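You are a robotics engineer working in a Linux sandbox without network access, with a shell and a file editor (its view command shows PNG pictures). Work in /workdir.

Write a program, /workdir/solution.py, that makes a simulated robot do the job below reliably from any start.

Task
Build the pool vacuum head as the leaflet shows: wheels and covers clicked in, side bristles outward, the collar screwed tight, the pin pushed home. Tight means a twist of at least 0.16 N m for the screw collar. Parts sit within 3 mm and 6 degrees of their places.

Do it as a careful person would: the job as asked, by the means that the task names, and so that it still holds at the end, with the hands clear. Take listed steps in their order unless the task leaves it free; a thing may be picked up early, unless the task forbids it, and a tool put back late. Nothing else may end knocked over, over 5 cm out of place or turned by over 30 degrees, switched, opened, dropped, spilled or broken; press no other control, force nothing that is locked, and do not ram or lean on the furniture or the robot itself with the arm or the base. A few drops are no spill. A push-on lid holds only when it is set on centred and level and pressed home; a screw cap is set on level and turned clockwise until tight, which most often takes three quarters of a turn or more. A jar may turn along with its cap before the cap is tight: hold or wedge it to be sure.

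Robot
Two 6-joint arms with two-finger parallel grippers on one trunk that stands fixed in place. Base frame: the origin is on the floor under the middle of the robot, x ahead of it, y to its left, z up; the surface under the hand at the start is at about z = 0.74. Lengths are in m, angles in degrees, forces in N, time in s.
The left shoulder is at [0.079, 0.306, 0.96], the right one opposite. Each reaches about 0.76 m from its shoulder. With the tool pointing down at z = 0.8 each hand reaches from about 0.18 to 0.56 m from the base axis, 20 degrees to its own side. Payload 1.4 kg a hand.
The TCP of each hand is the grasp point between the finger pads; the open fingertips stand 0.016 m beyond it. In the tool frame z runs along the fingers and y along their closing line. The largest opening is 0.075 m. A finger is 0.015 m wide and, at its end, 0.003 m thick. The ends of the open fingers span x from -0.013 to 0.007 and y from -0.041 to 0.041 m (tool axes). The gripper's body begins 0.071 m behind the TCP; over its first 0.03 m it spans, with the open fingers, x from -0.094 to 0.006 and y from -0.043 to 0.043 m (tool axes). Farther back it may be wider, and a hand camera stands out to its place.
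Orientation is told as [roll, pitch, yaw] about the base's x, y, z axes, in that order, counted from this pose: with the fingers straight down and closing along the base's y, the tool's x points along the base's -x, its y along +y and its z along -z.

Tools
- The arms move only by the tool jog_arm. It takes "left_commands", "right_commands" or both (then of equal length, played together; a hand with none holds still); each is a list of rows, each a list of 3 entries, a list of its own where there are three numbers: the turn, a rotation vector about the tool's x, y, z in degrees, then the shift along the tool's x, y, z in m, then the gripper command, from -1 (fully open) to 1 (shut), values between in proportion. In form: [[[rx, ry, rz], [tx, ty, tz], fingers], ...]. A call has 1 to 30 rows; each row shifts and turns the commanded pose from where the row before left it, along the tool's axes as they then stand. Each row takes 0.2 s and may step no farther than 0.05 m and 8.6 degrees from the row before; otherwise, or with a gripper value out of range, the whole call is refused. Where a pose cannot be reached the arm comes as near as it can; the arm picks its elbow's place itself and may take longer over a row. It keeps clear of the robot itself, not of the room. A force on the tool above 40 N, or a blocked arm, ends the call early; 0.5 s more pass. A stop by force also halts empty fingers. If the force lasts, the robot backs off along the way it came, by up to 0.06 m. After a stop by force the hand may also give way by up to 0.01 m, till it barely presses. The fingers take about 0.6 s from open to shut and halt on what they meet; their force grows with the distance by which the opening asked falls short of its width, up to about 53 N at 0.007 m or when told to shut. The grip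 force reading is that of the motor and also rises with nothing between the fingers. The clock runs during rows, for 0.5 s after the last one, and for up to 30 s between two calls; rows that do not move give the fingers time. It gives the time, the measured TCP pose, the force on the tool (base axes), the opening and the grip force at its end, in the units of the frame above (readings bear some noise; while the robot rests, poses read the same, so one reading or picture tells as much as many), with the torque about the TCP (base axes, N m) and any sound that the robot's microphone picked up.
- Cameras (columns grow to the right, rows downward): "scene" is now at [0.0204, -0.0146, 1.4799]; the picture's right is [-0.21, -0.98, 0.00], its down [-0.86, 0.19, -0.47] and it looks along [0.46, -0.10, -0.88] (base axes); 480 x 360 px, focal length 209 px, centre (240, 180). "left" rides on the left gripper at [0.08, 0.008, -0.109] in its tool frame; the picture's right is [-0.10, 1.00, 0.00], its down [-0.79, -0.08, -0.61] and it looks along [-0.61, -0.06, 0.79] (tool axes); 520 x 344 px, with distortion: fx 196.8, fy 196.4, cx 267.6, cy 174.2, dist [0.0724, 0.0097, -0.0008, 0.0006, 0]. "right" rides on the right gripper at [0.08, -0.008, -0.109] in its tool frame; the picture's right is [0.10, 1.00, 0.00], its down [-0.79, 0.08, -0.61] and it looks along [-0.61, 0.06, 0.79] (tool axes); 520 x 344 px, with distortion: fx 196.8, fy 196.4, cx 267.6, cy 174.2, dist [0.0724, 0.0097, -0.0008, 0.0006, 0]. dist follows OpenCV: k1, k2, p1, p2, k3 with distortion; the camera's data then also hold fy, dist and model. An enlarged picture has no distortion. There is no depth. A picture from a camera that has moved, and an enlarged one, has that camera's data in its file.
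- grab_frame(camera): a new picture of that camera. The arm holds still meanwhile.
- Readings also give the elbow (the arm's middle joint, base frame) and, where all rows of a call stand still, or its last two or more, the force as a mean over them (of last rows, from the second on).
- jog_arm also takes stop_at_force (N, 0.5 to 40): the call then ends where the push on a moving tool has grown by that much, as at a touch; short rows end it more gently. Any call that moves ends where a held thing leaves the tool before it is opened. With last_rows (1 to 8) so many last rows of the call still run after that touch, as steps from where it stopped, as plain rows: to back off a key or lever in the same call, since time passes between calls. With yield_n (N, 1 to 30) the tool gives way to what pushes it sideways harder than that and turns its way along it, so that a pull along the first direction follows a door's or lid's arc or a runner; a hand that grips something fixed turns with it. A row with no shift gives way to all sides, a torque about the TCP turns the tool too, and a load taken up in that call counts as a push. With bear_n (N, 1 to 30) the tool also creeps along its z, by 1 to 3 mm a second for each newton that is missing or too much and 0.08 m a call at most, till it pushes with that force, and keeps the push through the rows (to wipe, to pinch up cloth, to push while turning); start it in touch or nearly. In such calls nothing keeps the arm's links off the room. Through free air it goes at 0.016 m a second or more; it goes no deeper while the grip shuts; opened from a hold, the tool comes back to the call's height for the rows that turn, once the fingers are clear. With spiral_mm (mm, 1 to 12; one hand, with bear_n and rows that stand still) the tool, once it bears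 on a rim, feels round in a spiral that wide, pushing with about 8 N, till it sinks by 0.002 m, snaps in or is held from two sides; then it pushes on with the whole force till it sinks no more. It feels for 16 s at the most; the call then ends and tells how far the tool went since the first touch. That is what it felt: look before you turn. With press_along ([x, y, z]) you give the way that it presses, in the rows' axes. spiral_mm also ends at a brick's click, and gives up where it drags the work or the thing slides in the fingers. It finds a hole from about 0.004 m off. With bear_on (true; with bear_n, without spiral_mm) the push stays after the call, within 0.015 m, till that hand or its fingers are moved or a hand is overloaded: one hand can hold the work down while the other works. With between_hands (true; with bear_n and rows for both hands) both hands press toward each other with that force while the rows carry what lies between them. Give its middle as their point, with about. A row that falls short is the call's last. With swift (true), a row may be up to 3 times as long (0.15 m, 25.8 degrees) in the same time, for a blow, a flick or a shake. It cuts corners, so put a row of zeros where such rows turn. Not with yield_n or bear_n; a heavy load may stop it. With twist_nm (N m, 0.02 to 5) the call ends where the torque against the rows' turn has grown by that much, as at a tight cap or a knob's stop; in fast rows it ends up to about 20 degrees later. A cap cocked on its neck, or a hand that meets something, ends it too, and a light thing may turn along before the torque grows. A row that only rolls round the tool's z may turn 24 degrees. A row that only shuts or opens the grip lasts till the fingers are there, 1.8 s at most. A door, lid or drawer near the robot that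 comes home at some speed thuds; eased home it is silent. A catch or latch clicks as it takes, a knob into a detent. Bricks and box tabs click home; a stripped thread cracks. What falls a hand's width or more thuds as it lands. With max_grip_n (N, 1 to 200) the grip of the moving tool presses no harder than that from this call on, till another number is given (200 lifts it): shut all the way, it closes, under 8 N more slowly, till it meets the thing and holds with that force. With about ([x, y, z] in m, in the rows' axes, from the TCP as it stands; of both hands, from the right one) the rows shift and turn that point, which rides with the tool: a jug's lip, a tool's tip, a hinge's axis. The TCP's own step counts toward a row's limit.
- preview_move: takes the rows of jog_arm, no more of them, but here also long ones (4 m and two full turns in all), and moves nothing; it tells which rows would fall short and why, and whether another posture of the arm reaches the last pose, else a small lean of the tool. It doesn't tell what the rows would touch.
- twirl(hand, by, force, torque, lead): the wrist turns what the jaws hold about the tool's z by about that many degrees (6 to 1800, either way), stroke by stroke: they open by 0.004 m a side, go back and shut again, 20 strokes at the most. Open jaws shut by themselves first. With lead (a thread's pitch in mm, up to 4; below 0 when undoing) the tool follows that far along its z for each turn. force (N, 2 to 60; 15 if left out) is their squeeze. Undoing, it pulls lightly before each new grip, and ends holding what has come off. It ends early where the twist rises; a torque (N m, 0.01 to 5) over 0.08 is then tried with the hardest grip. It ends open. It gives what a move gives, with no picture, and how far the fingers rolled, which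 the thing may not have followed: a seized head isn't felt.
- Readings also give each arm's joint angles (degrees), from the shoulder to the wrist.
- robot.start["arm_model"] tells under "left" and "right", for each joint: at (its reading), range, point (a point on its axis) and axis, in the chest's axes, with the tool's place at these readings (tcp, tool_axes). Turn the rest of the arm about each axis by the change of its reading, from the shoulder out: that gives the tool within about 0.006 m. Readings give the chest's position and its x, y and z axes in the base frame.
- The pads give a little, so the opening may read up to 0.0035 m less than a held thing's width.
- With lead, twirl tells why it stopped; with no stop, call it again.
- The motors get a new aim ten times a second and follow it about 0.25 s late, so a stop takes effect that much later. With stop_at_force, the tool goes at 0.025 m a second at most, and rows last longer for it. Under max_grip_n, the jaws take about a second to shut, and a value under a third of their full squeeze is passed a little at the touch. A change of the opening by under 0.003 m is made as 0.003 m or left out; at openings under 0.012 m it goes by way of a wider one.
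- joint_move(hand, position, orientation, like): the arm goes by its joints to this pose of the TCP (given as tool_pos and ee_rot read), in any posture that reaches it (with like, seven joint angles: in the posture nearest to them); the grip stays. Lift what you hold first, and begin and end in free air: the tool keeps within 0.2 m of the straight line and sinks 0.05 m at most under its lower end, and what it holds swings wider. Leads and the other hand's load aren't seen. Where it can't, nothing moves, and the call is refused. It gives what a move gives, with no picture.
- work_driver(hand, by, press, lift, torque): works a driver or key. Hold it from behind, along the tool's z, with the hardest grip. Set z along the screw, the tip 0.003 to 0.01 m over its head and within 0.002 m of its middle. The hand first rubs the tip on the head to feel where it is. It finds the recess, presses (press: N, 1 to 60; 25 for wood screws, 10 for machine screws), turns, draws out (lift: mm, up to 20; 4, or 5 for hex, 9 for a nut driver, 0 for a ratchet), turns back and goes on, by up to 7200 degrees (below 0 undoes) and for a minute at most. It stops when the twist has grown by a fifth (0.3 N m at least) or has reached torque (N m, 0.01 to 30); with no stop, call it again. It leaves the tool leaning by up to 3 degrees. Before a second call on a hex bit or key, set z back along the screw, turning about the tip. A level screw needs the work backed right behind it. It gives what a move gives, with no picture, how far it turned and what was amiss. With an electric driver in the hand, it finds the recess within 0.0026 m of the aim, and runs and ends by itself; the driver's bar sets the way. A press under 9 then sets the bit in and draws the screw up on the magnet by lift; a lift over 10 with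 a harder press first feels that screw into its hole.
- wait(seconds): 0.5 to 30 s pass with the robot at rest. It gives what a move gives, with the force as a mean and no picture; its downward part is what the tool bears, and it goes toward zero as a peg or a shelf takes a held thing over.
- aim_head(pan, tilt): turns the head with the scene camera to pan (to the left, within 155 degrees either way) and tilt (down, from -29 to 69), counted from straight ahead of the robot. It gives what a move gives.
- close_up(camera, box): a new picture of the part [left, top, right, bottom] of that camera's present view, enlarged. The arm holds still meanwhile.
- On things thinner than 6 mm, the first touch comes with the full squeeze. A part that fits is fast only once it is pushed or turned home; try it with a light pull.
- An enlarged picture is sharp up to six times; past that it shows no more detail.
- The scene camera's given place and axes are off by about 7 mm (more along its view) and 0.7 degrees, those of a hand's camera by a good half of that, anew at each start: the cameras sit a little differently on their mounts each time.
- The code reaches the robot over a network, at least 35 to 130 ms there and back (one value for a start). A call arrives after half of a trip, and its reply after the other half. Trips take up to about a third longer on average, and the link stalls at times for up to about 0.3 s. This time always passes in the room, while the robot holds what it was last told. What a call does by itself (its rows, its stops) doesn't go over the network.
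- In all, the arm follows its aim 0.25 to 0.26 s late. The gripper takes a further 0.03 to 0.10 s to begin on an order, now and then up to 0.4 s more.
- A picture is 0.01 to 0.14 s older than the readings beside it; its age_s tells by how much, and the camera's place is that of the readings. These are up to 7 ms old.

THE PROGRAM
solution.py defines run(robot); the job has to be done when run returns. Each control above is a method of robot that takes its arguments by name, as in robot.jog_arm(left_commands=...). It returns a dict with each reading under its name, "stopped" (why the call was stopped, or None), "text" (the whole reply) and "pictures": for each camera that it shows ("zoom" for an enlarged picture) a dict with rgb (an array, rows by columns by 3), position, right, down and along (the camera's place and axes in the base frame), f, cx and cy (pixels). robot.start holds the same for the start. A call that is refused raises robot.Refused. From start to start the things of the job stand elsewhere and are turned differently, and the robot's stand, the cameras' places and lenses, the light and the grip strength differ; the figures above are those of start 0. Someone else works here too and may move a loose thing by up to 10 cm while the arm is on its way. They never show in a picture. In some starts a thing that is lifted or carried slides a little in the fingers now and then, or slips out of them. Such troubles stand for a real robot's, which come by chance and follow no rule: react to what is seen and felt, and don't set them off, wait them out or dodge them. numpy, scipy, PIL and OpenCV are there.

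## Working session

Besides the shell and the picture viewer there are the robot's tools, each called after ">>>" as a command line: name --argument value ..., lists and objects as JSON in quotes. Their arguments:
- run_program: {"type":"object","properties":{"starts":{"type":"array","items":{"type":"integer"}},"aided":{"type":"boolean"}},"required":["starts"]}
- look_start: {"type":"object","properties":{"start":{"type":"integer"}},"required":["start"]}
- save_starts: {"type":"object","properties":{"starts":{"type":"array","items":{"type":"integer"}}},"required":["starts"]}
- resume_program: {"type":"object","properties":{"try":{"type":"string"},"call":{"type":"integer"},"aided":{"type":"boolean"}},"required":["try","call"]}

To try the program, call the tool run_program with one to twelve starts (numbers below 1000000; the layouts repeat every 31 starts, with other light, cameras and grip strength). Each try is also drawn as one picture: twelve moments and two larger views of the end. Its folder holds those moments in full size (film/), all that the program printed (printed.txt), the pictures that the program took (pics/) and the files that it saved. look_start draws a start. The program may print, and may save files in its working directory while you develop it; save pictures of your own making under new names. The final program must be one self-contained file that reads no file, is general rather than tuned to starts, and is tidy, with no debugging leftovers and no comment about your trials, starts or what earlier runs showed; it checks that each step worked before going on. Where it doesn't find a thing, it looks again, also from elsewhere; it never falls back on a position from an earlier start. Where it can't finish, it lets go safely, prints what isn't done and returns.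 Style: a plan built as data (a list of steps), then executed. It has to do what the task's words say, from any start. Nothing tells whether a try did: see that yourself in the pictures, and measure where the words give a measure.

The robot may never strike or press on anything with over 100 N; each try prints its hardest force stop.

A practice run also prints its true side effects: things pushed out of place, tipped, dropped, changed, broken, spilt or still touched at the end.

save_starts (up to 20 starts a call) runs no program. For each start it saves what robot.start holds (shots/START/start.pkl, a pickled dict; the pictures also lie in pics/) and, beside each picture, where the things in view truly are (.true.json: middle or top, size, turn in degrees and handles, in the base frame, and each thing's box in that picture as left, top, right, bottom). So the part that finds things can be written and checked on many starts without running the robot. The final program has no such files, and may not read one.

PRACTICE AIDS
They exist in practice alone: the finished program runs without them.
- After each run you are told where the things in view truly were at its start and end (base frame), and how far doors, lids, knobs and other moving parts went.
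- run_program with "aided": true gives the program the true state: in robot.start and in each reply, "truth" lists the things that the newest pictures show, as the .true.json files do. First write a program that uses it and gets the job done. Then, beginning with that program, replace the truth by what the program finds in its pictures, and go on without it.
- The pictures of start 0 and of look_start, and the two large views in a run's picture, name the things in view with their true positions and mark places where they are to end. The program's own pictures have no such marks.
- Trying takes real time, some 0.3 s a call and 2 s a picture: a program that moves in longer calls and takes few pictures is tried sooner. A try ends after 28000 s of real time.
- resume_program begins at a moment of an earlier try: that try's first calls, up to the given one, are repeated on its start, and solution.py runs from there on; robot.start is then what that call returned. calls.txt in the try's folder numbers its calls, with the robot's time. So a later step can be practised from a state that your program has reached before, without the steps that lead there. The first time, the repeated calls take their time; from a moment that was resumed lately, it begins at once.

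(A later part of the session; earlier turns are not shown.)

```bash
cd /workdir; cat src/f_plan.py src/g_job.py
```

```text
# ---------------------------------------------------------------- room to move

def cloud(shape, gap):
    """Points, about gap apart, along the edges and across the faces of the shape's solids."""
    points = []
    for corners in shape.corners:
        for a, b, c in corners[ConvexHull(corners).simplices]:
            n = int(max(norm(a - b), norm(b - c), norm(c - a)) / gap) + 1
            w = grid(np.arange(n + 1), np.arange(n + 1)) / n
            w = w[w.sum(1) <= 1.001]
            points.append(a + w @ [b - a, c - a])
    points = np.vstack(points)
    points = points[np.argsort(-np.linalg.norm(points - points.mean(0), axis=1))]
    return points[np.unique(np.round(points / gap), axis=0, return_index=True)[1]].astype(np.float32)


@lru_cache(maxsize=64)
def finger_cloud(width):
    """The fingers, shut on a thing of that width and let go of it."""
    shut, loose = (cloud(finger_shape(w), 4 * MM) for w in (width, min(WIDEST, width + 14 * MM)))
    keep = np.arange(len(shut)) % 4 == 0
    return np.r_[shut[(shut[:, 2] > 0) | keep], loose[loose[:, 2] > 0], loose[loose[:, 2] <= 0][::3]]


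def body_cloud():
    s = Shape()
    s.box((-94, 8), (-47, 47), (-105, -68), False)
    s.drum(38, -200, -105, at=(-44, 0))
    s.box((66, 97), (-23, 23), (-128, -95), False)
    s.box((0, 66), (-15, 15), (-135, -112), False)
    return cloud(s, 15 * MM)


BODY = body_cloud()
EYE = np.array([80, 0, -109]) * MM


def placed(poses, points):
    poses = poses.astype(np.float32)
    return points @ poses[..., :3, :3].swapaxes(-1, -2) + poses[..., None, :3, 3]


class Relief:
    """The height of whatever stands on the table, with a narrow, a middling and a wide margin around it."""
    CELL, CORNER = 2 * MM, np.float32([-0.4, -1.0])

    def __init__(self, solids):
        top = np.full((1000, 700), TABLE, np.float32)
        for P in sorted((apply(T, c) for shape, T in solids for c in shape.corners), key=lambda P: P[:, 2].max()):
            hull = cv2.convexHull(np.round((P[:, :2] - self.CORNER) / self.CELL).astype(np.int32))
            cv2.fillConvexPoly(top, hull, float(max(TABLE, P[:, 2].max())))
        self.maps = [cv2.dilate(top, cv2.getStructuringElement(cv2.MORPH_ELLIPSE, (n, n))) for n in (3, 9, 19)]

    def gap(self, P, margin):
        """How high the lowest of the points P is over what is under it."""
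        cell = np.clip((P[..., :2] - self.CORNER) / self.CELL + 0.5, 0, [699, 999]).astype(int)
        return (P[..., 2] - self.maps[margin][cell[..., 1], cell[..., 0]]).min(-1)


def reach_cost(arm, tools, shifts):
    """How awkward the tool poses are for the arm, also when so shifted; infinite where it can't take them."""
    leeway = np.min([arm.chain.leeway(arm.calibration.rough_joints(pose(d) @ tools)) for d in shifts], 0)
    lean = np.arccos(np.clip(-tools[..., 2, 2], -1, 1))
    cost = (lean / (30 * DEG)) ** 2 + (np.maximum(0, 22 * DEG - leeway) / (14 * DEG)) ** 2
    return np.where((leeway > 2 * DEG) & (lean < 58 * DEG), cost, np.inf)


def crowding_cost(tools, width, relief):
    """How near the hand comes to things, and whether they block its camera; infinite where it would touch."""
    fingers, body = placed(tools, finger_cloud(width)), placed(tools, BODY)
    sight = placed(tools, np.float32(np.linspace(EYE, FINGERTIPS, 14)[:-2]))
    cost = 0.8 * (relief.gap(fingers, 1) < 0) + 1.0 * (relief.gap(body, 2) < 15 * MM) + 1.5 * (relief.gap(sight, 0) < 0)
    return np.where((relief.gap(fingers, 0) > 0.5 * MM) & (relief.gap(body, 1) > 5 * MM), cost, np.inf)


def hold_costs(arm, poses, turns, holds, relief, shifts):
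    """For each pose of a part and each hold: the cost with the best of the turns, and the tool's pose."""
    turns = np.array([pose(R=R) for R in turns])
    tools = np.array(poses)[:, None, None] @ turns @ np.array([hold.tool for hold in holds])[:, None]
    cost = reach_cost(arm, tools, shifts)
    rank = np.argsort(np.argsort(cost, -1), -1)
    cost[rank >= max(3, 200 // len(poses))] = np.inf
    for i, hold in enumerate(holds):
        open_ = np.isfinite(cost[:, i])
        if open_.any():
            cost[:, i][open_] += hold.cost + crowding_cost(tools[:, i][open_], hold.width, relief)
    best = cost.argmin(-1)[..., None]
    return np.take_along_axis(cost, best, -1)[..., 0], np.take_along_axis(tools, best[..., None, None], 2)[:, :, 0]


class Route:
    """The cheapest ways to bring a part of some kind to a seat, if need be by setting it down on the way."""
    RELAY = 4.0
    LIFTS = (UP * 0, UP * 0.045)

    def __init__(self, bench, arms, kind, seat):
        self.bench, self.arms, self.kind, self.seat = bench, arms, kind, seat
        self.spots = None

    def to_seat(self, arm, holds, relief):
        kind, inward = self.kind, self.bench.deck[:3, :3] @ self.kind.inward
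        before = -inward * (kind.gates[0] + 12) * MM
        T = shifted(self.bench.deck @ self.seat, -inward * kind.short * MM)
        cost, tools = hold_costs(arm, [T], kind.either or kind.same, holds, relief, (0 * UP, before, before + UP * 0.02))
        return np.where([hold.fits for hold in holds], cost[0], np.inf), tools[0]

    def find_spots(self, thing):
        """Poses in which to set the part down, and what it costs to go on from each."""
        kind, relief = self.kind, Relief(self.bench.obstacles(thing))
        places = grid(np.arange(0.24, 0.62, 0.012), np.arange(-0.4, 0.4, 0.012), [TABLE + MM])
        radius = np.linalg.norm(np.vstack(kind.shape.corners)[:, :2], axis=1).max()
        ring = np.c_[np.r_[circle(12), circle(6) / 2] * radius, np.zeros(18)]
        places = places[self.bench.on_table(places, radius + 0.015) & (relief.gap(places[:, None] + ring, 2) > 0)]
        places = places[spread(places[:, :2], 24, np.linalg.norm(places[:, :2] - [0.3, 0], axis=1).argmin(), 0.04)]
        poses = [kind.lying(rz(a * DEG) @ R, x, y, 0) for x, y, _ in places for R in kind.rests[:kind.steady]
                 for a in range(0, max(1, kind.period if kind is not FORK else 360), 30)]
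        there = np.array([hold_costs(arm, poses, kind.same, kind.pinches, relief, self.LIFTS)[0] for arm in self.arms])
        onward = direct = np.array([self.to_seat(arm, kind.pinches, relief)[0] for arm in self.arms])
        for _ in range(3):
            rest = self.RELAY + (there + onward[:, None]).min((0, 2))
            onward = np.minimum(direct, (there + rest[:, None]).min(1))
        self.spots = np.array(poses), rest, onward

    def pick(self, thing, near=None):
        """The cost, the arm, the hold and the tool's pose with which to take the thing; best near a given pose."""
        relief, options = Relief(self.bench.obstacles(thing)), []
        for i, arm in enumerate(self.arms):
            cost, tools = hold_costs(arm, [thing.T], self.kind.same, self.kind.pinches, relief, self.LIFTS)
            onward = self.spots[2][i] if self.spots else self.to_seat(arm, self.kind.pinches, relief)[0]
            for c, hold, tool in zip(cost[0] + onward, self.kind.pinches, tools[0]):
                far = near is not None and (near[0] is not arm or angle(tool[:3, :3].T @ near[1][:3, :3]) > 15 * DEG)
                options.append((c + 0.7 * far, arm, hold, tool))
        return min(options, key=lambda o: o[0])

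    def choose(self, things):
        """The thing that is best taken next."""
        costs = [self.pick(thing)[0] for thing in things]
        if min(costs) > self.RELAY + 1 and not self.spots:
            self.find_spots(things[int(np.argmin(costs))])
            return self.choose(things)
        note('choose', np.array(costs), bool(self.spots))  # DEV
        return things[int(np.argmin(costs))]

    def place(self, arm, hold):
        """Where to take a part that is so held: the tool's pose there, and whether that is at the seat."""
        relief = Relief(self.bench.obstacles())
        (cost,), (tool,) = self.to_seat(arm, [hold], relief)
        if cost > self.RELAY + 2:
            if not self.spots:
                self.find_spots(None)
            poses, rest, _ = self.spots
            costs, tools = hold_costs(arm, poses, self.kind.same, [hold], relief, self.LIFTS)
            costs = costs[:, 0] + np.minimum(rest, 50) + 2 * np.linalg.norm(poses[:, :2, 3] - arm.T[:2, 3], axis=1)
            if costs.min() < cost:
                return tools[costs.argmin(), 0], False
        if not np.isfinite(cost):
            raise Trouble('there is no place within reach for it')
        return tool, True


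def spread(points, count, first, least=0.0):
    """Indices of up to so many points that lie far from each other."""
    chosen, distance = [first], np.linalg.norm(points - points[first], axis=1)
    while len(chosen) < count and distance.max() > least:
        chosen.append(distance.argmax())
        distance = np.minimum(distance, np.linalg.norm(points - points[chosen[-1]], axis=1))
    return chosen


def viewpoints(arm, point, distances, relief, clear=0.03):
    """Tool poses from which the hand's camera looks down at the point past the fingertips, and their joints."""
    sight = unit([-0.42, 0, 0.9])
    tools = np.array([pose(point, rz(h) @ ry(-a) @ rx(b) @ DOWN) @ pose(-EYE - sight * d) for h, a, b, d in
                      grid(np.arange(0, 360, 15) * DEG, np.array([-10, 5, 20, 35, 50]) * DEG,
                           np.array([-15, 0, 15]) * DEG, distances)])
    q = arm.calibration.rough_joints(tools)
    good = arm.chain.leeway(q) > 12 * DEG
    good[good] = relief.gap(placed(tools[good], np.r_[BODY, finger_cloud(WIDEST)]), 2) > clear
    return tools[good], q[good]


def way_over(arm, goal, relief, load):
    """The lowest path by which the tool, with a load's points, passes from over its place to over the goal."""
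    points = np.r_[BODY, finger_cloud(round(arm.opening, 3))[::3], load].astype(np.float32)
    ends, best = (arm.T, goal), (np.inf, None)
    for height in np.arange(min(T[2, 3] for T in ends), 1.1, 0.012):
        a, b = (arm.calibration.joints(shifted(T, UP * max(0, height - T[2, 3]))) for T in ends)
        middle = arm.calibration.pose((a + b) / 2)
        outward = unit((middle[:3, 3] - arm.chain.root) * [1, 1, 0])
        for detour in (0, -0.06, 0.06, -0.12, -0.18) if apart(*ends) > 0.12 else (0,):
            via = arm.calibration.joints(shifted(middle, outward * detour + UP * max(0, height - middle[2, 3])))
            path = np.r_[np.linspace(a, via, 16), np.linspace(via, b, 16)[1:]]
            cost = height + 0.15 * abs(detour)
            if cost < best[0] and relief.gap(placed(np.array([arm.calibration.pose(q) for q in path]), points),
                                             2).min() > 12 * MM:
                best = cost, (a, via, b)
        if height > best[0]:
            break
    if best[1] is None:
        raise Trouble('there is no free way')
    return best[1]


# ---------------------------------------------------------------- the work

class Lost(Trouble):
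    """A part is not where it should be, on the table or in the hand."""


class Worker:
    def __init__(self, robot):
        self.robot, self.bench = robot, Bench(robot)
        self.arms = [Arm(robot, 'left'), Arm(robot, 'right')]
        self.arm, self.kind, self.hold = None, None, None

    # -- getting about

    def hand(self):
        return [(hand_shape(self.arm.opening), self.arm.T)]

    def held(self):
        """The pose of the part in the hand."""
        return self.arm.T @ inv(self.hold.tool)

    def travel(self, goal):
        """Goes up, over all that is in the way, and down to the goal."""
        arm = self.arm
        load = apply(inv(self.hold.tool), cloud(self.kind.shape, 12 * MM)) if self.hold else np.zeros((0, 3))
        start, via, end = way_over(arm, goal, Relief(self.bench.obstacles()), load)
        if norm(offset(arm.T, arm.calibration.pose(start))[:3]) > 5 * MM:
            arm.line(arm.calibration.pose(start))
        arm.follow([via, end], 5 * DEG)
        if norm(offset(arm.calibration.pose(end), goal)[:3]) > 5 * MM:
            arm.line(goal)

    def park(self):
        if self.arm:
            self.travel(self.arm.calibration.pose(PARKED))
        self.arm = None

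    def use(self, arm):
        if arm is not self.arm:
            self.park()
            self.arm = arm

    def trim(self, T, at, joints, tolerance, tries=5):
        """Brings a point of the tool to its place in T by small turns of these joints."""
        for _ in range(tries):
            turns, misses = self.arm.corrections(T, at, joints)
            note('trim', misses * 1e3)  # DEV
            if misses.max() < tolerance:
                return
            self.arm.nudge(turns, misses > 0.7 * tolerance)

    # -- getting ready

    def clear_view(self):
        for arm in self.arms:
            arm.resume()
            raised = arm.calibration.joints(shifted(arm.T, UP * max(0, 1.0 - arm.T[2, 3])))
            arm.follow([raised, np.r_[-60 * DEG, PARKED[1:]], PARKED], 6 * DEG)

    def survey(self):
        self.park()
        self.bench.overview()

    def find_fingers(self):
        """Corrects the camera's place on the hand by the outline of the fingers."""
        arm, fits = self.arm, []
        for width in (0.025, 0.055):
            arm.open(width)
            pic, fingers = arm.picture(apply(arm.T, np.array([0, 0, -5 * MM])), 2.7), finger_shape(arm.opening)
            pic.T, along = arm.mount, arm.mount[:3, 2]
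            pic.maps['dark'] = ramp(pic.image.max(2), 150, 110)
            starts = search(fingers, 'dark', [pose(along * d * MM) for d in (-5, 0, 5)], pic, (), 0.012, along)
            T, quality = max((fit(fingers, T, [pic], belief(4, 0.4), (), (3, 2, 1, 0.5), pose()) for _, T in starts),
                                key=lambda f: f[1])
            dev_fit('fingers', arm.side, quality, T, pic, fingers, ())  # DEV
            if quality > 0.5:
                fits.append(offset(pose(), T))
        arm.open(WIDEST)
        if fits:
            arm.mount = inv(moved(pose(), np.mean(fits, 0))) @ arm.mount
        return bool(fits)

    def calibrate(self, arm):
        """Learns where the tool truly is from views of the deck in many postures."""
        self.use(arm)
        relief, deck = Relief(self.bench.obstacles()), self.bench.deck
        side = np.sign(arm.chain.root[1])
        points = [apply(deck, np.array([0, y * side, 0])) for y in (0.11, 0.02, -0.06)]
        fingers_found, tried = False, []
        for count in range(14):
            close = len(arm.calibration.views) >= 3
            found = [viewpoints(arm, p, (0.21, 0.27) if close else (0.27, 0.33), relief, 0.03 if close else 0.06)
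                     for p in points]
            tools, q = (np.concatenate(x) for x in zip(*found))
            gaps = [np.linalg.norm((q - other) * [1.5, 1.5, 1, 1, 1.5, 0.5], axis=1) for other in tried]
            best = np.min(gaps, 0).argmax() if tried else reach_cost(arm, tools, [0 * UP]).argmin()
            tried.append(q[best])
            self.travel(tools[best])
            fingers_found = fingers_found or self.find_fingers()
            pics = [arm.picture(), arm.picture(apply(arm.T, np.array([0.01, 0, 0.09])), 1.8)]
            T, quality = self.bench.sight_deck(pics, self.hand(), 0.025 if close else 0.055)
            note('calib', '%.2f' % quality, offset(arm.T, deck @ inv(T) @ arm.T) / np.repeat([MM, DEG], 3))  # DEV
            if fingers_found and quality > 0.35:
                arm.calibration.learn(arm.q, arm.strain, deck @ inv(T) @ arm.T)
            if len(arm.calibration.views) >= 9:
                return
        if len(arm.calibration.views) < 5:
            raise Trouble('the hand camera does not make out the deck')

    # -- taking a part

    def take(self, route):
        kind = route.kind
        things = [t for t in self.bench.loose if t.kind is kind]
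        if not things:
            raise Lost(f'no {kind.name} is in sight')
        thing, near = route.choose(things), None
        for _ in range(4):
            cost, arm, hold, tool = route.pick(thing, near)
            if not np.isfinite(cost):
                raise Trouble(f'the {kind.name} is out of reach')
            above = shifted(tool, UP * max(0.04, kind.top(thing.T) + 0.045 - tool[2, 3]))
            if near and arm is near[0] and apart(tool, near[1]) < 0.03 and angle(tool[:3, :3].T @ near[1][:3, :3]) < 0.35:
                break
            self.use(arm)
            arm.resume()
            arm.fingers = -1.0
            self.travel(above)
            if not self.bench.inspect(arm, thing, True):
                self.bench.loose.remove(thing)
                raise Lost(f'the {kind.name} is not where it was')
            near = arm, tool
        note('take', kind.name, arm.side, '%.1f' % cost, 'at', thing.T[:3, 3] * 1e3, 'w', hold.width, 'q', arm.calibration.joints(tool) / DEG)  # DEV
        grasp = inv(thing.T) @ tool
        arm.fingers = 1 - 2 * min(WIDEST, hold.width + 18 * MM) / WIDEST
        arm.line(shifted(tool, UP * (above[2, 3] - tool[2, 3] - 0.02)))
        for step in (lambda: arm.line(thing.T @ grasp), lambda: self.trim(thing.T @ grasp, FINGERTIPS, [1, 3, 4, 5], kind.aim * MM)):
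            if not self.bench.inspect(arm, thing, False):
                arm.line(above)
                raise Lost(f'the {kind.name} is not where it was')
            step()
        arm.shut(kind.squeeze)
        note('grip', arm.opening * 1e3, hold.width * 1e3, arm.reply[arm.side + '_grasp_force'])  # DEV
        if not -4.5 * MM < arm.opening - hold.width < 2.5 * MM:
            arm.open(min(WIDEST, hold.width + 18 * MM))
            arm.line(above)
            raise Trouble(f'the fingers did not shut on the {kind.name} as they should')
        self.bench.loose.remove(thing)
        twin = min((thing.T @ pose(R=S) for S in kind.same), key=lambda T: angle((inv(T @ hold.tool) @ tool)[:3, :3]))
        grasp = inv(twin) @ arm.T
        centred = grasp @ pose([0, apply(inv(grasp) @ hold.tool, FINGERTIPS)[1], 0])
        self.kind, self.hold = kind, replace(hold, tool=centred)
        arm.load = kind.weight
        arm.line(shifted(arm.T, UP * 0.025))
        self.sight_held()

    def sight_held(self, pic=None, others=()):
        """Measures how the part sits in the fingers."""
        kind, arm, T = self.kind, self.arm, self.held()
        pic = pic or arm.picture(T[:3, 3], kind.zoom)
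        others = self.hand() + list(others)
        info = belief((2, 1, 2), (1.5, 4, 1.5), arm.T[:3, :3])
        best = fit(kind.shape, T, [pic], info, others, (3, 1.5, 0.7))
        dev_fit('held', kind.name, best[1], best[0], pic, kind.shape, others)  # DEV
        note('held', '%.2f' % best[1], offset(inv(arm.T) @ T, inv(arm.T) @ best[0]) / np.repeat([MM, DEG], 3), 'w %.1f' % (arm.opening * 1e3))  # DEV
        self.hold = replace(self.hold, tool=inv(best[0]) @ arm.T)

    def let_go(self, rise=0.04):
        arm, width = self.arm, self.hold.width
        arm.load, self.hold = 0.0, None
        arm.relax()
        arm.open(min(WIDEST, width + 14 * MM))
        arm.line(shifted(arm.T, UP * rise))

    def set_down(self, tool):
        arm, kind = self.arm, self.kind
        part = tool @ inv(self.hold.tool)
        self.travel(shifted(tool, UP * 0.018))
        self.sight_held()
        arm.line(shifted(part @ self.hold.tool, -UP * 2 * MM), learn=False)
        thing = Thing(kind, kind.settled(self.held()))
        self.let_go()
        self.bench.loose.append(thing)

    # -- putting it in its seat

    def sight_seat(self, reach=6 * MM):
        """Measures the deck and the held part in the same pictures."""
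        arm, kind = self.arm, self.kind
        pics = [arm.picture(), arm.picture(self.held()[:3, 3], kind.zoom)]
        T, quality = self.bench.sight_deck(pics, self.hand() + [(kind.shape, self.held())], reach)
        note('deck', '%.2f' % quality, offset(self.bench.deck, T) / np.repeat([MM, DEG], 3))  # DEV
        self.bench.deck = T
        self.sight_held(pics[1], self.bench.assembly())

    def insert(self, seat, tool):
        arm, kind, bench = self.arm, self.kind, self.bench
        inward = np.array(kind.inward)
        seated = inv(bench.deck) @ tool @ inv(self.hold.tool)
        seated[:3, 3] = seat[:3, 3]
        nose = seated[:3, :3].T @ inward * kind.nose * MM

        def goal(before):
            return bench.deck @ shifted(seated, -inward * before * MM) @ self.hold.tool

        def standing():
            """How far the part's nose is before the seat and beside its way there, in mm."""
            miss = (apply(inv(bench.deck) @ self.held(), nose) - apply(seated, nose)) / MM
            note('standing', miss, rotvec((inv(bench.deck) @ self.held() @ inv(seated))[:3, :3]) / DEG, 'F', np.array(arm.reply[arm.side + '_wrist_force']))  # DEV
            return -miss @ inward, norm(miss - inward * (miss @ inward))

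        self.travel(goal(kind.gates[0] + 16))
        self.sight_seat(12 * MM)
        shoulder = np.arange(6) == 1
        for gate in kind.gates:
            arm.line(goal(gate + 8))
            for _ in range(5):
                for _ in range(8):
                    self.sight_seat()
                    standing()  # DEV
                    at = apply(inv(self.hold.tool), nose)
                    turns, misses = arm.corrections(goal(gate - 1), at, [1, 3, 4, 5] if kind.period else [1, 3, 4])
                    note('align', misses * 1e3)  # DEV
                    if misses[3:].max() < 0.7 * MM:
                        break
                    arm.nudge(turns, (misses > 0.55 * MM) & (np.arange(6) > 2))
                dip = arm.corrections(goal(max(-1, gate - 5)), at, [1, 3, 4])[0][1]
                arm.follow(arm.q + shoulder * dip, moving=shoulder, learn=False)
                self.sight_seat()
                before, beside = standing()
                if before < gate - 2 and beside < 1.8:
                    break
                rise = arm.corrections(goal(gate + 8), at, [1, 3, 4])[0][1]
                arm.follow(arm.q + shoulder * rise, moving=shoulder, learn=False)
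            else:
                raise Trouble(f'the {kind.name} does not go in')
        arm.line(goal(kind.short), learn=False)
        for force in (0.5, 1) if kind.push else ():
            before = standing()[0]
            way = bench.deck[:3, :3] @ inward
            arm.press(way * kind.push * force, apply(inv(self.hold.tool), nose * 0), way * max(0, before) * MM)
            arm.send([arm.aim] * 2)
            self.sight_seat()
            standing()  # DEV
        part = self.held()
        self.let_go()
        pics = [arm.picture(), arm.picture(part[:3, 3], kind.zoom)]
        bench.deck, _ = bench.sight_deck(pics, self.hand() + [(kind.shape, part)], 6 * MM)
        others = self.hand() + bench.assembly()
        T, quality = fit(kind.shape, bench.deck @ seated, pics[1:], belief(2, 2), others, (4, 2, 1, 0.6))
        dev_fit('seated', kind.name, quality, T, pics[1], kind.shape, others, bench.deck @ seated)  # DEV
        note('SEATED', kind.name, '%.2f' % quality, offset(seated, inv(bench.deck) @ T) / np.repeat([MM, DEG], 3), arm.sounds)  # DEV
        arm.sounds = []
        bench.fitted.append(Thing(kind, seated))

    def mount_part(self, kind, seat):
        route = Route(self.bench, self.arms, kind, seat)
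        for _ in range(4):
            if not self.hold:
                self.take(route)
            tool, at_seat = route.place(self.arm, self.hold)
            note('place', at_seat, tool[:3, 3] * 1e3, 'q', self.arm.calibration.joints(tool) / DEG)  # DEV
            if at_seat:
                return self.insert(seat, tool)
            self.set_down(tool)
        raise Trouble(f'the {kind.name} could not be brought to its seat')
```

```bash
cd /workdir; cat dev/hooks.py dev/lib2.py dev/main1.py dev/i4.py tools/build.py tools/lg.sh tools/mont.py; ls runs shots | head -60
```

```text
import pickle, time, traceback, os
np.set_printoptions(precision=1, suppress=True, linewidth=220)
DEV = dict(moves=[], fits=[], decks=[], t=0, n=0, keys=set(), log=None, calls=0)
def note(*a):
    if DEV['log'] is None: DEV['log'] = open('log.txt', 'w')
    print('%4d %5.0f' % (DEV['calls'], DEV['t']), *a, file=DEV['log'], flush=True)
def dev_reply(arm, r):
    DEV['t'] = r['time']
    new = set(r) - DEV['keys']; DEV['keys'] |= set(r)
    if new and len(new) < 6: note('KEYS', {k: str(r[k])[:150] for k in new})
    if r.get('stopped'): note('STOPPED', r['stopped'], '|', r['text'][:300].replace('\n', ' '))
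    if r.get('heard'): note('HEARD', r['heard'])
def dev_move(arm, path, way, peak):
    DEV['moves'].append(dict(t=DEV['t'], side=arm.side, q0=path[0], goal=path[-1], q=arm.q, aim=peak, way=way, load=arm.load))
def dev_pic(pic): return dict(jpg=cv2.imencode('.jpg', pic.rgb, [1, 95])[1], f=pic.f, c=pic.centre, cam=pic.T, d=pic.distance)
def dev_deck(bench, pics, hand, reach):
    w = DEV['w']; K = {id(k.shape): k.name for k in PARTS}
    DEV['decks'].append(dict(n=DEV['n'] + 1, t=DEV['t'], pics=[dev_pic(p) for p in pics], tool=hand[0][1], w=w.arm.opening, held=[(K[id(s)], T) for s, T in hand[1:]], reach=reach, deck=bench.deck, side=w.arm.side,
                             fitted=[(t.kind.name, t.T) for t in bench.fitted], q=w.arm.q, strain=w.arm.strain, mount=w.arm.mount, load=w.arm.load))
def dev_fit(stage, name, q, T, pic=None, shape=None, others=(), extra=None):
    if pic is None: return
    DEV['n'] += 1; os.makedirs('ov', exist_ok=True); im = pic.rgb.copy()
    for p in visible(shape, T, pic, others, 6)[1]: cv2.circle(im, tuple(np.round(p * 16).astype(int)), 8, (255, 0, 0), -1, cv2.LINE_AA, 4)
    cv2.putText(im, '%d %s %s %s' % (DEV['n'], stage, name, np.round(q, 2).tolist()), (3, 14), 0, .5, (0, 255, 0), 1)
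    cv2.imwrite('ov/%03d_%s_%s.jpg' % (DEV['n'], stage, name), im[..., ::-1])
    if stage != 'deck': note('   fit', DEV['n'], stage, name, np.round(q, 2).tolist(), T[:3, 3] * 1e3)
    if stage in ('inspect', 'held', 'seated'):
        DEV['fits'].append(dict(n=DEV['n'], stage=stage, name=name, q=q, T=T, jpg=cv2.imencode('.jpg', pic.rgb, [1, 93])[1], f=pic.f, c=pic.centre, cam=pic.T, tool=others[0][1], w=DEV['w'].arm.opening, deck=DEV['w'].bench.deck, extra=extra))
class Counting:
    def __init__(s, robot): s.r = robot; s.start = robot.start; s.Refused = robot.Refused
    def __getattr__(s, k):
        def f(**kw):
            DEV['calls'] += 1
            return getattr(s.r, k)(**kw)
        return f
def dev_state(w, name):
    S = dict(calls=DEV['calls'], arms=[{k: getattr(a, k) for k in ('aim', 'q', 'mount', 'fingers', 'load', 'opening', 'strain')} | dict(cal=a.calibration.values, views=a.calibration.views, fr=(a.friction.terms, a.friction.spread)) for a in w.arms],
             arm=w.arm and w.arm.side, deck=w.bench.deck, middle=w.bench.middle, loose=[(t.kind.name, t.T) for t in w.bench.loose], fitted=[(t.kind.name, t.T) for t in w.bench.fitted],
             start={k: v for k, v in DEV['start'].items() if k not in ('pictures', 'text', 'truth')} | dict(pictures={k: dict(v, rgb=v['rgb'].shape) for k, v in DEV['start']['pictures'].items()}))
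    os.makedirs('state', exist_ok=True); pickle.dump(S, open('state/%s.pkl' % name, 'wb')); note('STATE', name)
def dev_restore(robot, S):
    now = robot.start; st = S['start']; robot.start = DEV['start'] = dict(st, pictures={k: dict(v, rgb=np.zeros(v['rgb'], np.uint8)) for k, v in st['pictures'].items()})
    w = Worker(robot); K = {k.name: k for k in PARTS + [TRAY, STAND]}
    for a, s in zip(w.arms, S['arms']):
        for k in ('aim', 'q', 'mount', 'fingers', 'load', 'opening', 'strain'): setattr(a, k, s[k])
        a.calibration.use(s['cal']); a.calibration.views = s['views']; a.friction.terms, a.friction.spread = s['fr']
        if a.side == S['arm']: w.arm = a
    b = w.bench; b.deck, b.middle = S['deck'], S['middle']; b.loose = [Thing(K[n], T) for n, T in S['loose']]; b.fitted = [Thing(K[n], T) for n, T in S['fitted']]
    DEV['calls'] = S['calls']
    return w
def dev_save():
    pickle.dump(dict(moves=DEV['moves'], fits=DEV['fits'], decks=DEV['decks']), open('data.pkl', 'wb'))
import os,pickle,glob,sys,time
_d=os.path.dirname(os.path.abspath(__file__))
for _f in sorted(glob.glob(os.path.join(_d,'../src/*.py'))): exec(compile(open(_f).read(),_f,'exec'))
exec(open(os.path.join(_d,'draw.py')).read())
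def dev_reply(*a): pass
dev_move=dev_fit=dev_deck=note=dev_reply
np.set_printoptions(precision=2,suppress=True,linewidth=200)
def mosaic0(D):
    t=D['tiles']; w=D['wide']; out=[]
    for k,z in enumerate(t):
        x,y=k%4*120,100+k//4*90; a=w['rgb'][y:y+90,x:x+120].astype(np.float32); b=cv2.resize(z['rgb'],(120,90),interpolation=cv2.INTER_AREA).astype(np.float32)
        out.append(np.clip(z['rgb']*np.median((a+5)/(b+5),(0,1)),0,255).astype(np.uint8))
    return dict(t[0],rgb=np.vstack([np.hstack(out[:4]),np.hstack(out[4:])]))
KINDS={k.name:k for k in PARTS+[TRAY,STAND]}
def unpic(p):
    return Picture(dict(rgb=cv2.imdecode(p['jpg'],1),f=p['f'],cx=p['c'][0]+.5,cy=p['c'][1]+.5),p['cam'],p.get('d',.2))
def undeck(d):
    B=Bench(None); B.deck=d['deck'].copy(); B.fitted=[Thing(KINDS[n],T) for n,T in d['fitted']]
    return B,[unpic(p) for p in d['pics']],[(hand_shape(d['w']),d['tool'])]+[(KINDS[n].shape,T) for n,T in d['held']]
def over(pic,shape,T,others,txt='',col=(255,0,0),im=None):
    im=pic.rgb.copy() if im is None else im
    for p in visible(shape,T,pic,others,5)[1]: cv2.circle(im,tuple(np.round(p*16).astype(int)),8,col,-1,cv2.LINE_AA,4)
    cv2.putText(im,txt,(3,14),0,.5,(0,255,0),1); return im
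def sheet(ims,cols,f='/workdir/tmp/m.png'):
    ims=list(ims)+[np.zeros_like(ims[0])]*(-len(ims)%cols)
    cv2.imwrite(f,np.vstack([np.hstack(ims[i:i+cols]) for i in range(0,len(ims),cols)])[...,::-1])
U=np.repeat([MM,DEG],3)
def run(robot):
    robot = Counting(robot); DEV['start'] = robot.start
    w = DEV['w'] = Worker(robot)
    try:
        w.clear_view(); w.survey()
        note('missing', [k.name for k in PARTS if w.bench.missing(k)])
        for arm in w.arms[::-1]: w.calibrate(arm)
        dev_state(w, 'calibrated')
        for kind, i in [(WHEEL, 0), (WHEEL, 3), (WEIGHT, 0), (WEIGHT, 3), (COVER, 3), (COVER, 0), (BRUSH, 1), (BRUSH, 0)]:
            w.mount_part(kind, kind.seats[i]); dev_state(w, kind.name + str(i))
    except Exception as e:
        note(traceback.format_exc()); print(repr(e))
    dev_save()
from lib2 import *
class Sil(Outline):
    def __init__(s,shape,T,pic,others,tone):
        P,u,n=visible(shape,T,pic,others,5); m=pic.cover(shape,T); k=read(m,u+2*n)!=read(m,u-2*n)
        s.views=[(pic,pic.tone(tone)*80,P[k],n[k])] if k.sum()>5 else []
def algo(B,pics,hand,reach,sil,N,mode):
    others=hand+B.assembly()[1:]; rng=np.random.default_rng(1); T=B.deck; starts=[T]
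    if sil:
        for rs in ([(30,20),(12,8),(5,3)] if reach>.02 else [(12,8),(5,3)]): T=Sil(DECK.shape,T,pics[0],others,'blue').fit(T,belief(reach/MM/2,reach/MM/8),rs,B.deck)[0]
        starts.append(T)
    O=Outline(DECK.shape,T,pics,others,gap=8); info=belief(6,2)
    best=max((O.fit(T,info,(3,1.5,.8)) for T in starts),key=lambda f:f[1])
    if mode==0:
        for i in range(N):
            c=O.fit(shifted(best[0],rng.normal(size=3)*3*MM),info,(3,1.5,.8))
            if c[1]>best[1]: best=c
    if mode==1:
        for rnd in range(N):
            c=max((O.fit(shifted(best[0],d*4*MM),info,(3,1.5,.8)) for d in np.r_[np.eye(3),-np.eye(3)]),key=lambda f:f[1])
            if c[1]<best[1]+.005: break
            best=c
    if mode==2:
        for rnd in range(N):
            c=max((O.fit(shifted(best[0],np.r_[d*4*MM,0]),info,(3,1.5,.8)) for d in circle(4)),key=lambda f:f[1])
            if c[1]<best[1]+.005: break
            best=c
    return fit(DECK.shape,best[0],pics,belief(5,2),others,(1.2,.7))
V=eval(sys.argv[1])
for v in V:
    E=[];t0=time.time();bad=[]
    for run in ['012_start31','012_start33','012_start40','012_start49']:
        D=pickle.load(open(f'../runs/{run}/data.pkl','rb'))['decks']; G=pickle.load(open(f'../runs/{run}/gt.pkl','rb'))
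        for d in D:
            if d['n'] not in G: continue
            B,pics,hand=undeck(d); T,q=algo(B,pics,hand,d['reach'],*v); g,gq=G[d['n']]
            at=apply(inv(g),d['tool'][:3,3]); e=norm(apply(T,at)-apply(g,at))*1e3; E.append((e,q-gq,d['reach']>.02))
            if e>1: bad.append('%s:%d %.0f %.2f'%(run[-2:],d['n'],e,q-gq))
    E=np.array(E); print(v,'big bad %d/%d small bad %d/%d median %.2f'%(((E[:,0]>1)&(E[:,2]>0)).sum(),E[:,2].sum(),((E[:,0]>1)&(E[:,2]==0)).sum(),(E[:,2]==0).sum(),np.median(E[:,0])),'%.2fs'%((time.time()-t0)/len(E)),bad[:14],flush=True)
"""build.py [main file] [state.pkl]: development build; build.py final: the clean one."""
import sys,glob,os,base64,re
os.chdir('/workdir')
src=''.join(open(f).read() for f in sorted(glob.glob('src/*.py')))
if sys.argv[1]=='final':
    src=''.join(l for l in src.splitlines(True) if not l.rstrip().endswith('# DEV'))
else:
    src+=open('dev/hooks.py').read()
    if len(sys.argv)>2: src+='STATE = pickle.loads(__import__("base64").b64decode(%r))\n'%base64.b64encode(open(sys.argv[2],'rb').read())
    src+=open(sys.argv[1]).read()
open('solution.py','w').write(src); compile(src,'solution.py','exec'); print(len(src.splitlines()),'lines')
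#!/bin/bash
# lg.sh run from to [pattern to drop]
awk -v a=$2 -v b=$3 '$2>=a && $2<=b' runs/$1/log.txt | grep -vE "${4:- fit }" | sed -E 's/ +/ /g; s/\[ /[/g; s/\. /.0 /g' | cut -c1-150
import sys
from PIL import Image
out=sys.argv[1]; cols=int(sys.argv[2]); sc=float(sys.argv[3]); fs=sys.argv[4:]
ims=[Image.open(f).convert('RGB') for f in fs]
ims=[i.resize((int(i.width*sc),int(i.height*sc)),Image.LANCZOS) for i in ims]
w=max(i.width for i in ims);h=max(i.height for i in ims)
rows=(len(ims)+cols-1)//cols
M=Image.new('RGB',(w*cols,h*rows))
for k,i in enumerate(ims): M.paste(i,((k%cols)*w,(k//cols)*h))
M.save(out)
runs:
002_start0
003_start0
004_start13
005_start1
005_start5
005_start6
005_start8
006_start13
006_start2
006_start3
007_start12
007_start2
008_start13
008_start2
008_start5
009_start31
009_start33
009_start34
009_start35
009_start37
009_start38
009_start40
009_start41
009_start43
009_start45
009_start47
009_start49
010_start31
010_start33
011_start31
011_start33
012_start31
012_start33
012_start40
012_start49

shots:
0
1
10
11
12
13
14
15
16
17
18
19
2
3
4
5
6
7
8
9
```

View /workdir/start0/pics/000_scene.png

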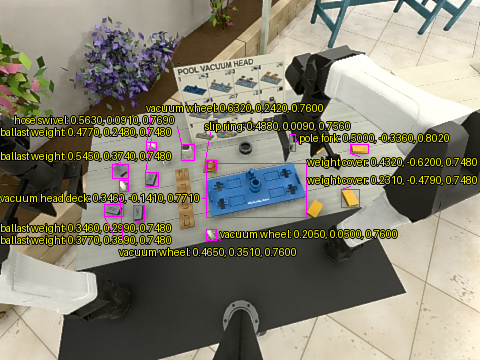

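```bash
cd /workdir; ls runs/012_start40 runs/012_start40/film runs/012_start40/state; ls runs/012_start40/ov | wc -l; cat runs/012_start40/printed.txt | head -50; ls pics tmp | head -40; tools/lg.sh 012_start40 0 420 | head -120
```

```text
runs/012_start40:
calls.txt
data.pkl
film
film.png
gt.pkl
log.txt
ov
pics
printed.txt
solution.py
state

runs/012_start40/film:
00_0s.png
01_50s.png
02_75s.png
03_124s.png
04_183s.png
05_241s.png
06_337s.png
07_419s.png
08_576s.png
09_795s.png
10_888s.png
11_1010s.png

runs/012_start40/state:
brush0.pkl
brush1.pkl
calibrated.pkl
cover0.pkl
cover3.pkl
weight0.pkl
weight3.pkl
wheel0.pkl
wheel3.pkl
321
pics:

tmp:
a.png
a.txt
b.png
c.png
cams.pkl
g13_13.pkl
g13_2.pkl
g13_5.pkl
g2.pkl
g3.pkl
g4.pkl
g5.pkl
g6.pkl
h1.pkl
h10.pkl
h11_1.pkl
h11_2.pkl
h3.pkl
m.png
o1.txt
o2.txt
p7.pkl
s31.png
s33.png
s34.png
s35.png
s37.png
s38.png
s40.png
s41.png
s43.png
s45.png
s47.png
s49.png
t13.png
t2.png
t5.png
 2 6 KEYS {"left joints allow a turn about the tool's z of": '[120.0, -120.0]'}
 4 13 KEYS {"right joints allow a turn about the tool's z of": '[120.0, -120.0]'}
 14 13 missing []
 17 40 KEYS {'right_mean force': '[0.4, 0.18, -0.61]', 'left_mean force': '[0.67, -2.59, -0.77]'}
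 23 43 calib 0.51 [-12.1 3.4 -0.8 -1.0 -2.4 0.4]
 27 52 calib 0.33 [0.2 -14.7 0.8 -1.4 1.3 -0.0 ]
 30 57 calib 0.31 [-5.6 14.5 -1.4 -3.2 -3.2 -2.9]
 33 63 calib 0.45 [-0.3 3.6 -2.9 -0.8 -0.6 0.5]
 36 68 calib 0.51 [3.3 1.2 -0.3 -0.5 0.5 -0.1]
 40 75 calib 0.26 [6.4 -12.1 -0.9 -0.1 2.4 -1.0 ]
 43 81 calib 0.51 [-2.5 -3.5 -0.2 -0.7 -0.2 -0.6]
 47 92 calib 0.50 [0.9 -5.0 0.1 0.4 -0.2 -0.3]
 51 101 calib 0.23 [8.0 -9.5 -4.6 -0.7 -2.6 -1.1]
 56 114 calib 0.39 [3.9 2.0 -0.1 -0.3 0.8 0.1]
 62 129 calib 0.31 [-3.5 13.6 3.9 -0.8 -1.3 -0.6]
 65 133 calib 0.40 [0.8 0.3 0.8 -0.2 0.4 -0.3]
 69 144 calib 0.50 [-1.5 -0.5 1.2 -0.2 -0.5 -0.1]
 73 155 calib 0.48 [-1.0 -0.2 0.3 0.5 0.1 -0.0 ]
 84 177 calib 0.52 [-10.7 -0.7 0.7 -1.4 -0.3 -2.2]
 87 183 calib 0.42 [-3.1 -5.2 5.2 0.7 -2.2 0.5]
 90 188 calib 0.35 [6.8 -0.6 0.5 0.7 0.5 -0.7]
 93 194 calib 0.51 [-1.9 2.7 2.3 -1.4 0.4 -0.1]
 97 204 calib 0.28 [0.1 6.3 -8.4 -0.4 -2.2 0.4]
 103 218 calib 0.39 [0.5 -2.9 -0.8 -0.0 0.1 0.4]
 107 229 calib 0.52 [0.5 0.1 -2.2 1.2 0.7 0.2]
 110 235 calib 0.51 [-0.4 5.7 -0.5 -0.8 -0.8 0.3]
 113 241 calib 0.50 [1.8 4.5 -2.0 -0.2 0.1 -0.3]
 116 245 calib 0.31 [-0.2 -15.8 0.8 0.5 -0.7 0.1]
 120 257 calib 0.49 [0.8 3.7 -1.3 -0.1 -0.8 -0.4]
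 120 257 STATE calibrated
 120 257 choose [0.2 0.6 0.8 0.8] False
 125 266 take wheel left 0.2 at [539.3 398.9 761.8] w 0.0141 q [-11.0 61.1 55.9 55.0 87.2 -25.1]
 129 270 trim [0.0 1.0 0.0 0.5 3.9 1.7]
 130 272 trim [0.0 1.1 0.0 0.6 0.2 0.1]
 131 274 grip 13.0 14.1 49.7
 133 276 held 0.44 [0.5 -0.2 -0.1 0.6 -0.0 0.4] w 13.0
 133 276 place True [406.0 168.6 785.4] q [20.3 36.3 102.4 33.2 96.1 21.5]
 136 280 deck 0.39 [-1.1 -1.4 -0.8 -0.1 -1.2 -0.0 ]
 136 280 held 0.51 [0.2 0.5 -0.3 -1.6 0.1 -0.7] w 13.0
 139 283 deck 0.51 [3.0 0.5 0.6 0.2 0.9 0.3]
 139 283 held 0.55 [0.2 0.1 -0.7 -0.1 0.0 0.1] w 13.0
 139 283 standing [-2.5 0.7 34.7] [-0.1 -0.6 -0.2] F [4.1 -1.6 0.2]
 139 283 align [0.0 10.4 0.0 7.4 0.4 0.2]
 142 285 deck 0.50 [0.4 0.3 -0.1 0.1 -0.0 0.1]
 142 285 held 0.51 [0.1 0.0 -0.1 0.0 0.0 -0.0 ] w 13.0
 142 285 standing [5.0 -2.0 35.1] [-0.6 -2.1 -0.2] F [-0.4 0.4 -1.3]
 142 285 align [0.0 10.8 0.0 0.5 0.5 0.3]
 145 287 deck 0.51 [0.2 -0.2 1.1 -0.1 0.4 -0.1]
 145 287 held 0.52 [0.0 -0.0 -0.1 -0.0 0.0 0.0 ] w 13.0
 145 287 standing [-2.3 0.6 21.0 ] [0.2 -0.5 -0.2] F [-1.2 0.3 -2.1]
 148 290 deck 0.51 [-0.2 0.3 -1.2 0.1 -0.5 0.1]
 148 290 held 0.51 [-0.1 0.0 0.2 -0.1 0.0 -0.1] w 13.0
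 148 290 standing [5.0 -2.0 34.6] [-0.5 -2.0 -0.1] F [0.7 -1.2 -0.5]
 148 290 align [0.0 10.3 0.0 0.7 0.3 0.1]
 151 292 deck 0.52 [0.3 0.0 1.0 -0.1 0.4 -0.0 ]
 151 292 held 0.54 [0.1 -0.0 -0.1 0.0 0.0 0.2] w 13.0
 151 292 standing [-0.7 0.1 23.8] [0.1 -0.9 -0.3] F [-0.3 0.8 -0.9]
 154 294 deck 0.52 [0.3 -0.5 0.3 -0.0 0.0 -0.0 ]
 154 294 held 0.51 [0.0 -0.0 -0.0 0.1 0.0 -0.0 ] w 13.0
 154 294 standing [1.3 -1.6 20.0 ] [-0.1 -0.6 -0.3] F [-0.6 0.2 -1.2]
 154 294 align [0.0 12.5 0.0 4.2 1.3 0.3]
 158 298 deck 0.53 [-0.9 -0.9 0.3 -0.1 0.1 -0.2]
 158 298 held 0.55 [0.0 0.0 -0.0 -0.0 0.0 0.] w 13.0
 158 298 standing [6.6 -1.7 20.2] [-0.0 -1.7 -0.2] F [0.3 0.4 -0.4]
 158 298 align [0.0 12.8 0.0 0.7 0.5 0.2]
 162 302 deck 0.51 [1.4 -1.8 0.3 -0.1 -0.2 -0.2]
 162 302 held 0.56 [-0.1 -0.0 0.1 -0.0 0.0 -0.1] w 13.0
 162 302 standing [5.3 0.1 20.2] [0.2 -1.7 0.1] F [0.5 -1.3 -1.1]
 162 302 align [0.0 12.8 0.0 1.1 1.9 0.0 ]
 166 305 deck 0.52 [-1.4 0.9 -0.4 0.1 0.2 -0.0 ]
 166 305 held 0.56 [-0.0 0.0 0.0 -0.0 0.0 0.] w 13.0
 166 305 standing [7.5 -1.4 20.4] [-0.0 -2.1 -0.0 ] F [-0.6 -0.3 -1.3]
 166 305 align [0.0 12.9 0.0 1.4 1.1 0.1]
 170 309 deck 0.52 [1.8 0.1 -0.2 -0.0 -0.3 0.2]
 170 309 held 0.57 [-0.0 -0.0 0.1 -0.0 0.0 0.1] w 13.0
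 170 309 standing [5.1 -1.5 20.3] [-0.1 -1.5 -0.1] F [-0.2 0.0 -0.8]
 170 309 align [0.0 12.9 0.0 0.9 0.1 0.2]
 174 313 deck 0.52 [-0.7 1.0 0.2 0.1 0.3 0.1]
 174 313 held 0.56 [0.0 0.0 -0.1 -0.0 0.0 -0.0 ] w 13.0
 174 313 standing [4.8 -1.4 20.4] [-0.0 -1.5 -0.1] F [2.4 -0.4 0.5]
 174 313 align [0.0 13.0 0.0 1.3 0.2 0.1]
 178 317 deck 0.52 [-0.4 -0.4 -0.4 0.1 -0.1 -0.1]
 178 317 held 0.54 [0.0 0.0 -0.1 -0.0 0.0 -0.0 ] w 13.0
 178 317 standing [5.5 -1.6 20.6] [-0.1 -1.6 -0.0 ] F [-1.8 0.0 -1.2]
 178 317 align [0.0 13.3 0.0 0.6 0.2 0.1]
 181 319 deck 0.50 [-0.6 -0.4 0.0 -0.1 0.0 -0.0 ]
 181 319 held 0.54 [0.0 -0.1 0.2 0.2 -0.0 0.1] w 13.0
 181 319 standing [-1.5 0.9 6.6] [0.5 0.5 -0.3] F [0.4 -0.7 -0.7]
 182 322 standing [-0.6 1.4 1.1] [0.3 0.0 -0.2] F [-1.3 0.7 0.4]
 186 324 deck 0.50 [-1.3 1.4 -1.9 0.2 0.3 0.0 ]
 186 324 held 0.67 [-0.0 0.1 -0.2 -0.1 0.0 -0.2] w 13.0
 186 324 standing [-0.9 0.8 1.2] [0.4 -0.0 -0.1] F [1.1 -0.3 17.5]
 186 324 standing [-0.9 0.8 1.2] [0.4 -0.0 -0.1] F [1.1 -0.3 17.5]
 187 326 KEYS {'heard': 'snap'}
 187 326 HEARD snap
 190 327 deck 0.50 [-4.0 2.2 -4.1 0.3 0.9 0.1]
 190 327 held 0.66 [-0.1 0.0 0.1 -0.2 0.0 -0.1] w 13.0
 190 327 standing [-0.6 0.6 1.2] [0.5 -0.1 0.0 ] F [2.5 -1.5 29.3]
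 195 333 SEATED wheel 0.61 [-0.9 0.1 1.4 -0.3 -0.0 -1.0 ] ['snap']
 195 333 STATE wheel0
 195 333 choose [0.6 1.8 0.9] False
 199 337 take wheel left 0.6 at [243.4 236.6 761.4] w 0.0141 q [24.2 33.4 117.7 49.4 94.1 -10.3]
 203 342 trim [0.0 0.1 0.0 0.4 0.3 0.3]
 204 344 grip 13.0 14.1 47.5
 206 346 held 0.52 [-0.3 -0.1 -0.2 -0.1 -0.1 0.6] w 13.0
 206 346 place True [333.5 -100.9 786.1] q [53.8 61.1 55.0 59.4 100.4 56.1]
 210 354 deck 0.39 [-2.0 -0.1 -1.1 -0.5 -0.2 -0.3]
 210 354 held 0.57 [0.3 0.4 -0.9 -0.8 0.0 -1.0 ] w 13.0
 213 358 deck 0.51 [0.5 2.3 -0.2 0.4 0.9 0.3]
 213 358 held 0.57 [0.1 0.2 -0.2 -0.3 0.0 -0.3] w 13.0
 213 358 standing [0.1 -1.1 33.6] [-0.1 -1.2 0.2] F [4.7 -7.6 0.2]
 213 358 align [0.0 8.7 0.0 2.4 0.4 0.3]
 217 362 deck 0.52 [0.4 0.5 0.0 0.0 -0.0 0.2]
 217 362 held 0.60 [-0.1 0.0 0.1 -0.1 -0.0 -0.2] w 13.0
 217 362 standing [2.6 -4.4 33.7] [-0.7 -1.6 0.4] F [5.9 -8.4 0.7]
 217 362 align [0.0 8.7 0.0 1.6 0.3 0.5]
 221 366 deck 0.52 [1.0 -1.0 -0.8 -0.3 -0.1 0.0 ]
 221 366 held 0.59 [-0.0 0.0 0.0 -0.1 0.0 -0.1] w 13.0
 221 366 standing [2.1 -3.5 33.6] [-0.5 -1.5 0.5] F [2.6 -6.0 -0.6]
 221 366 align [0.0 8.6 0.0 0.5 0.1 0.7]
```

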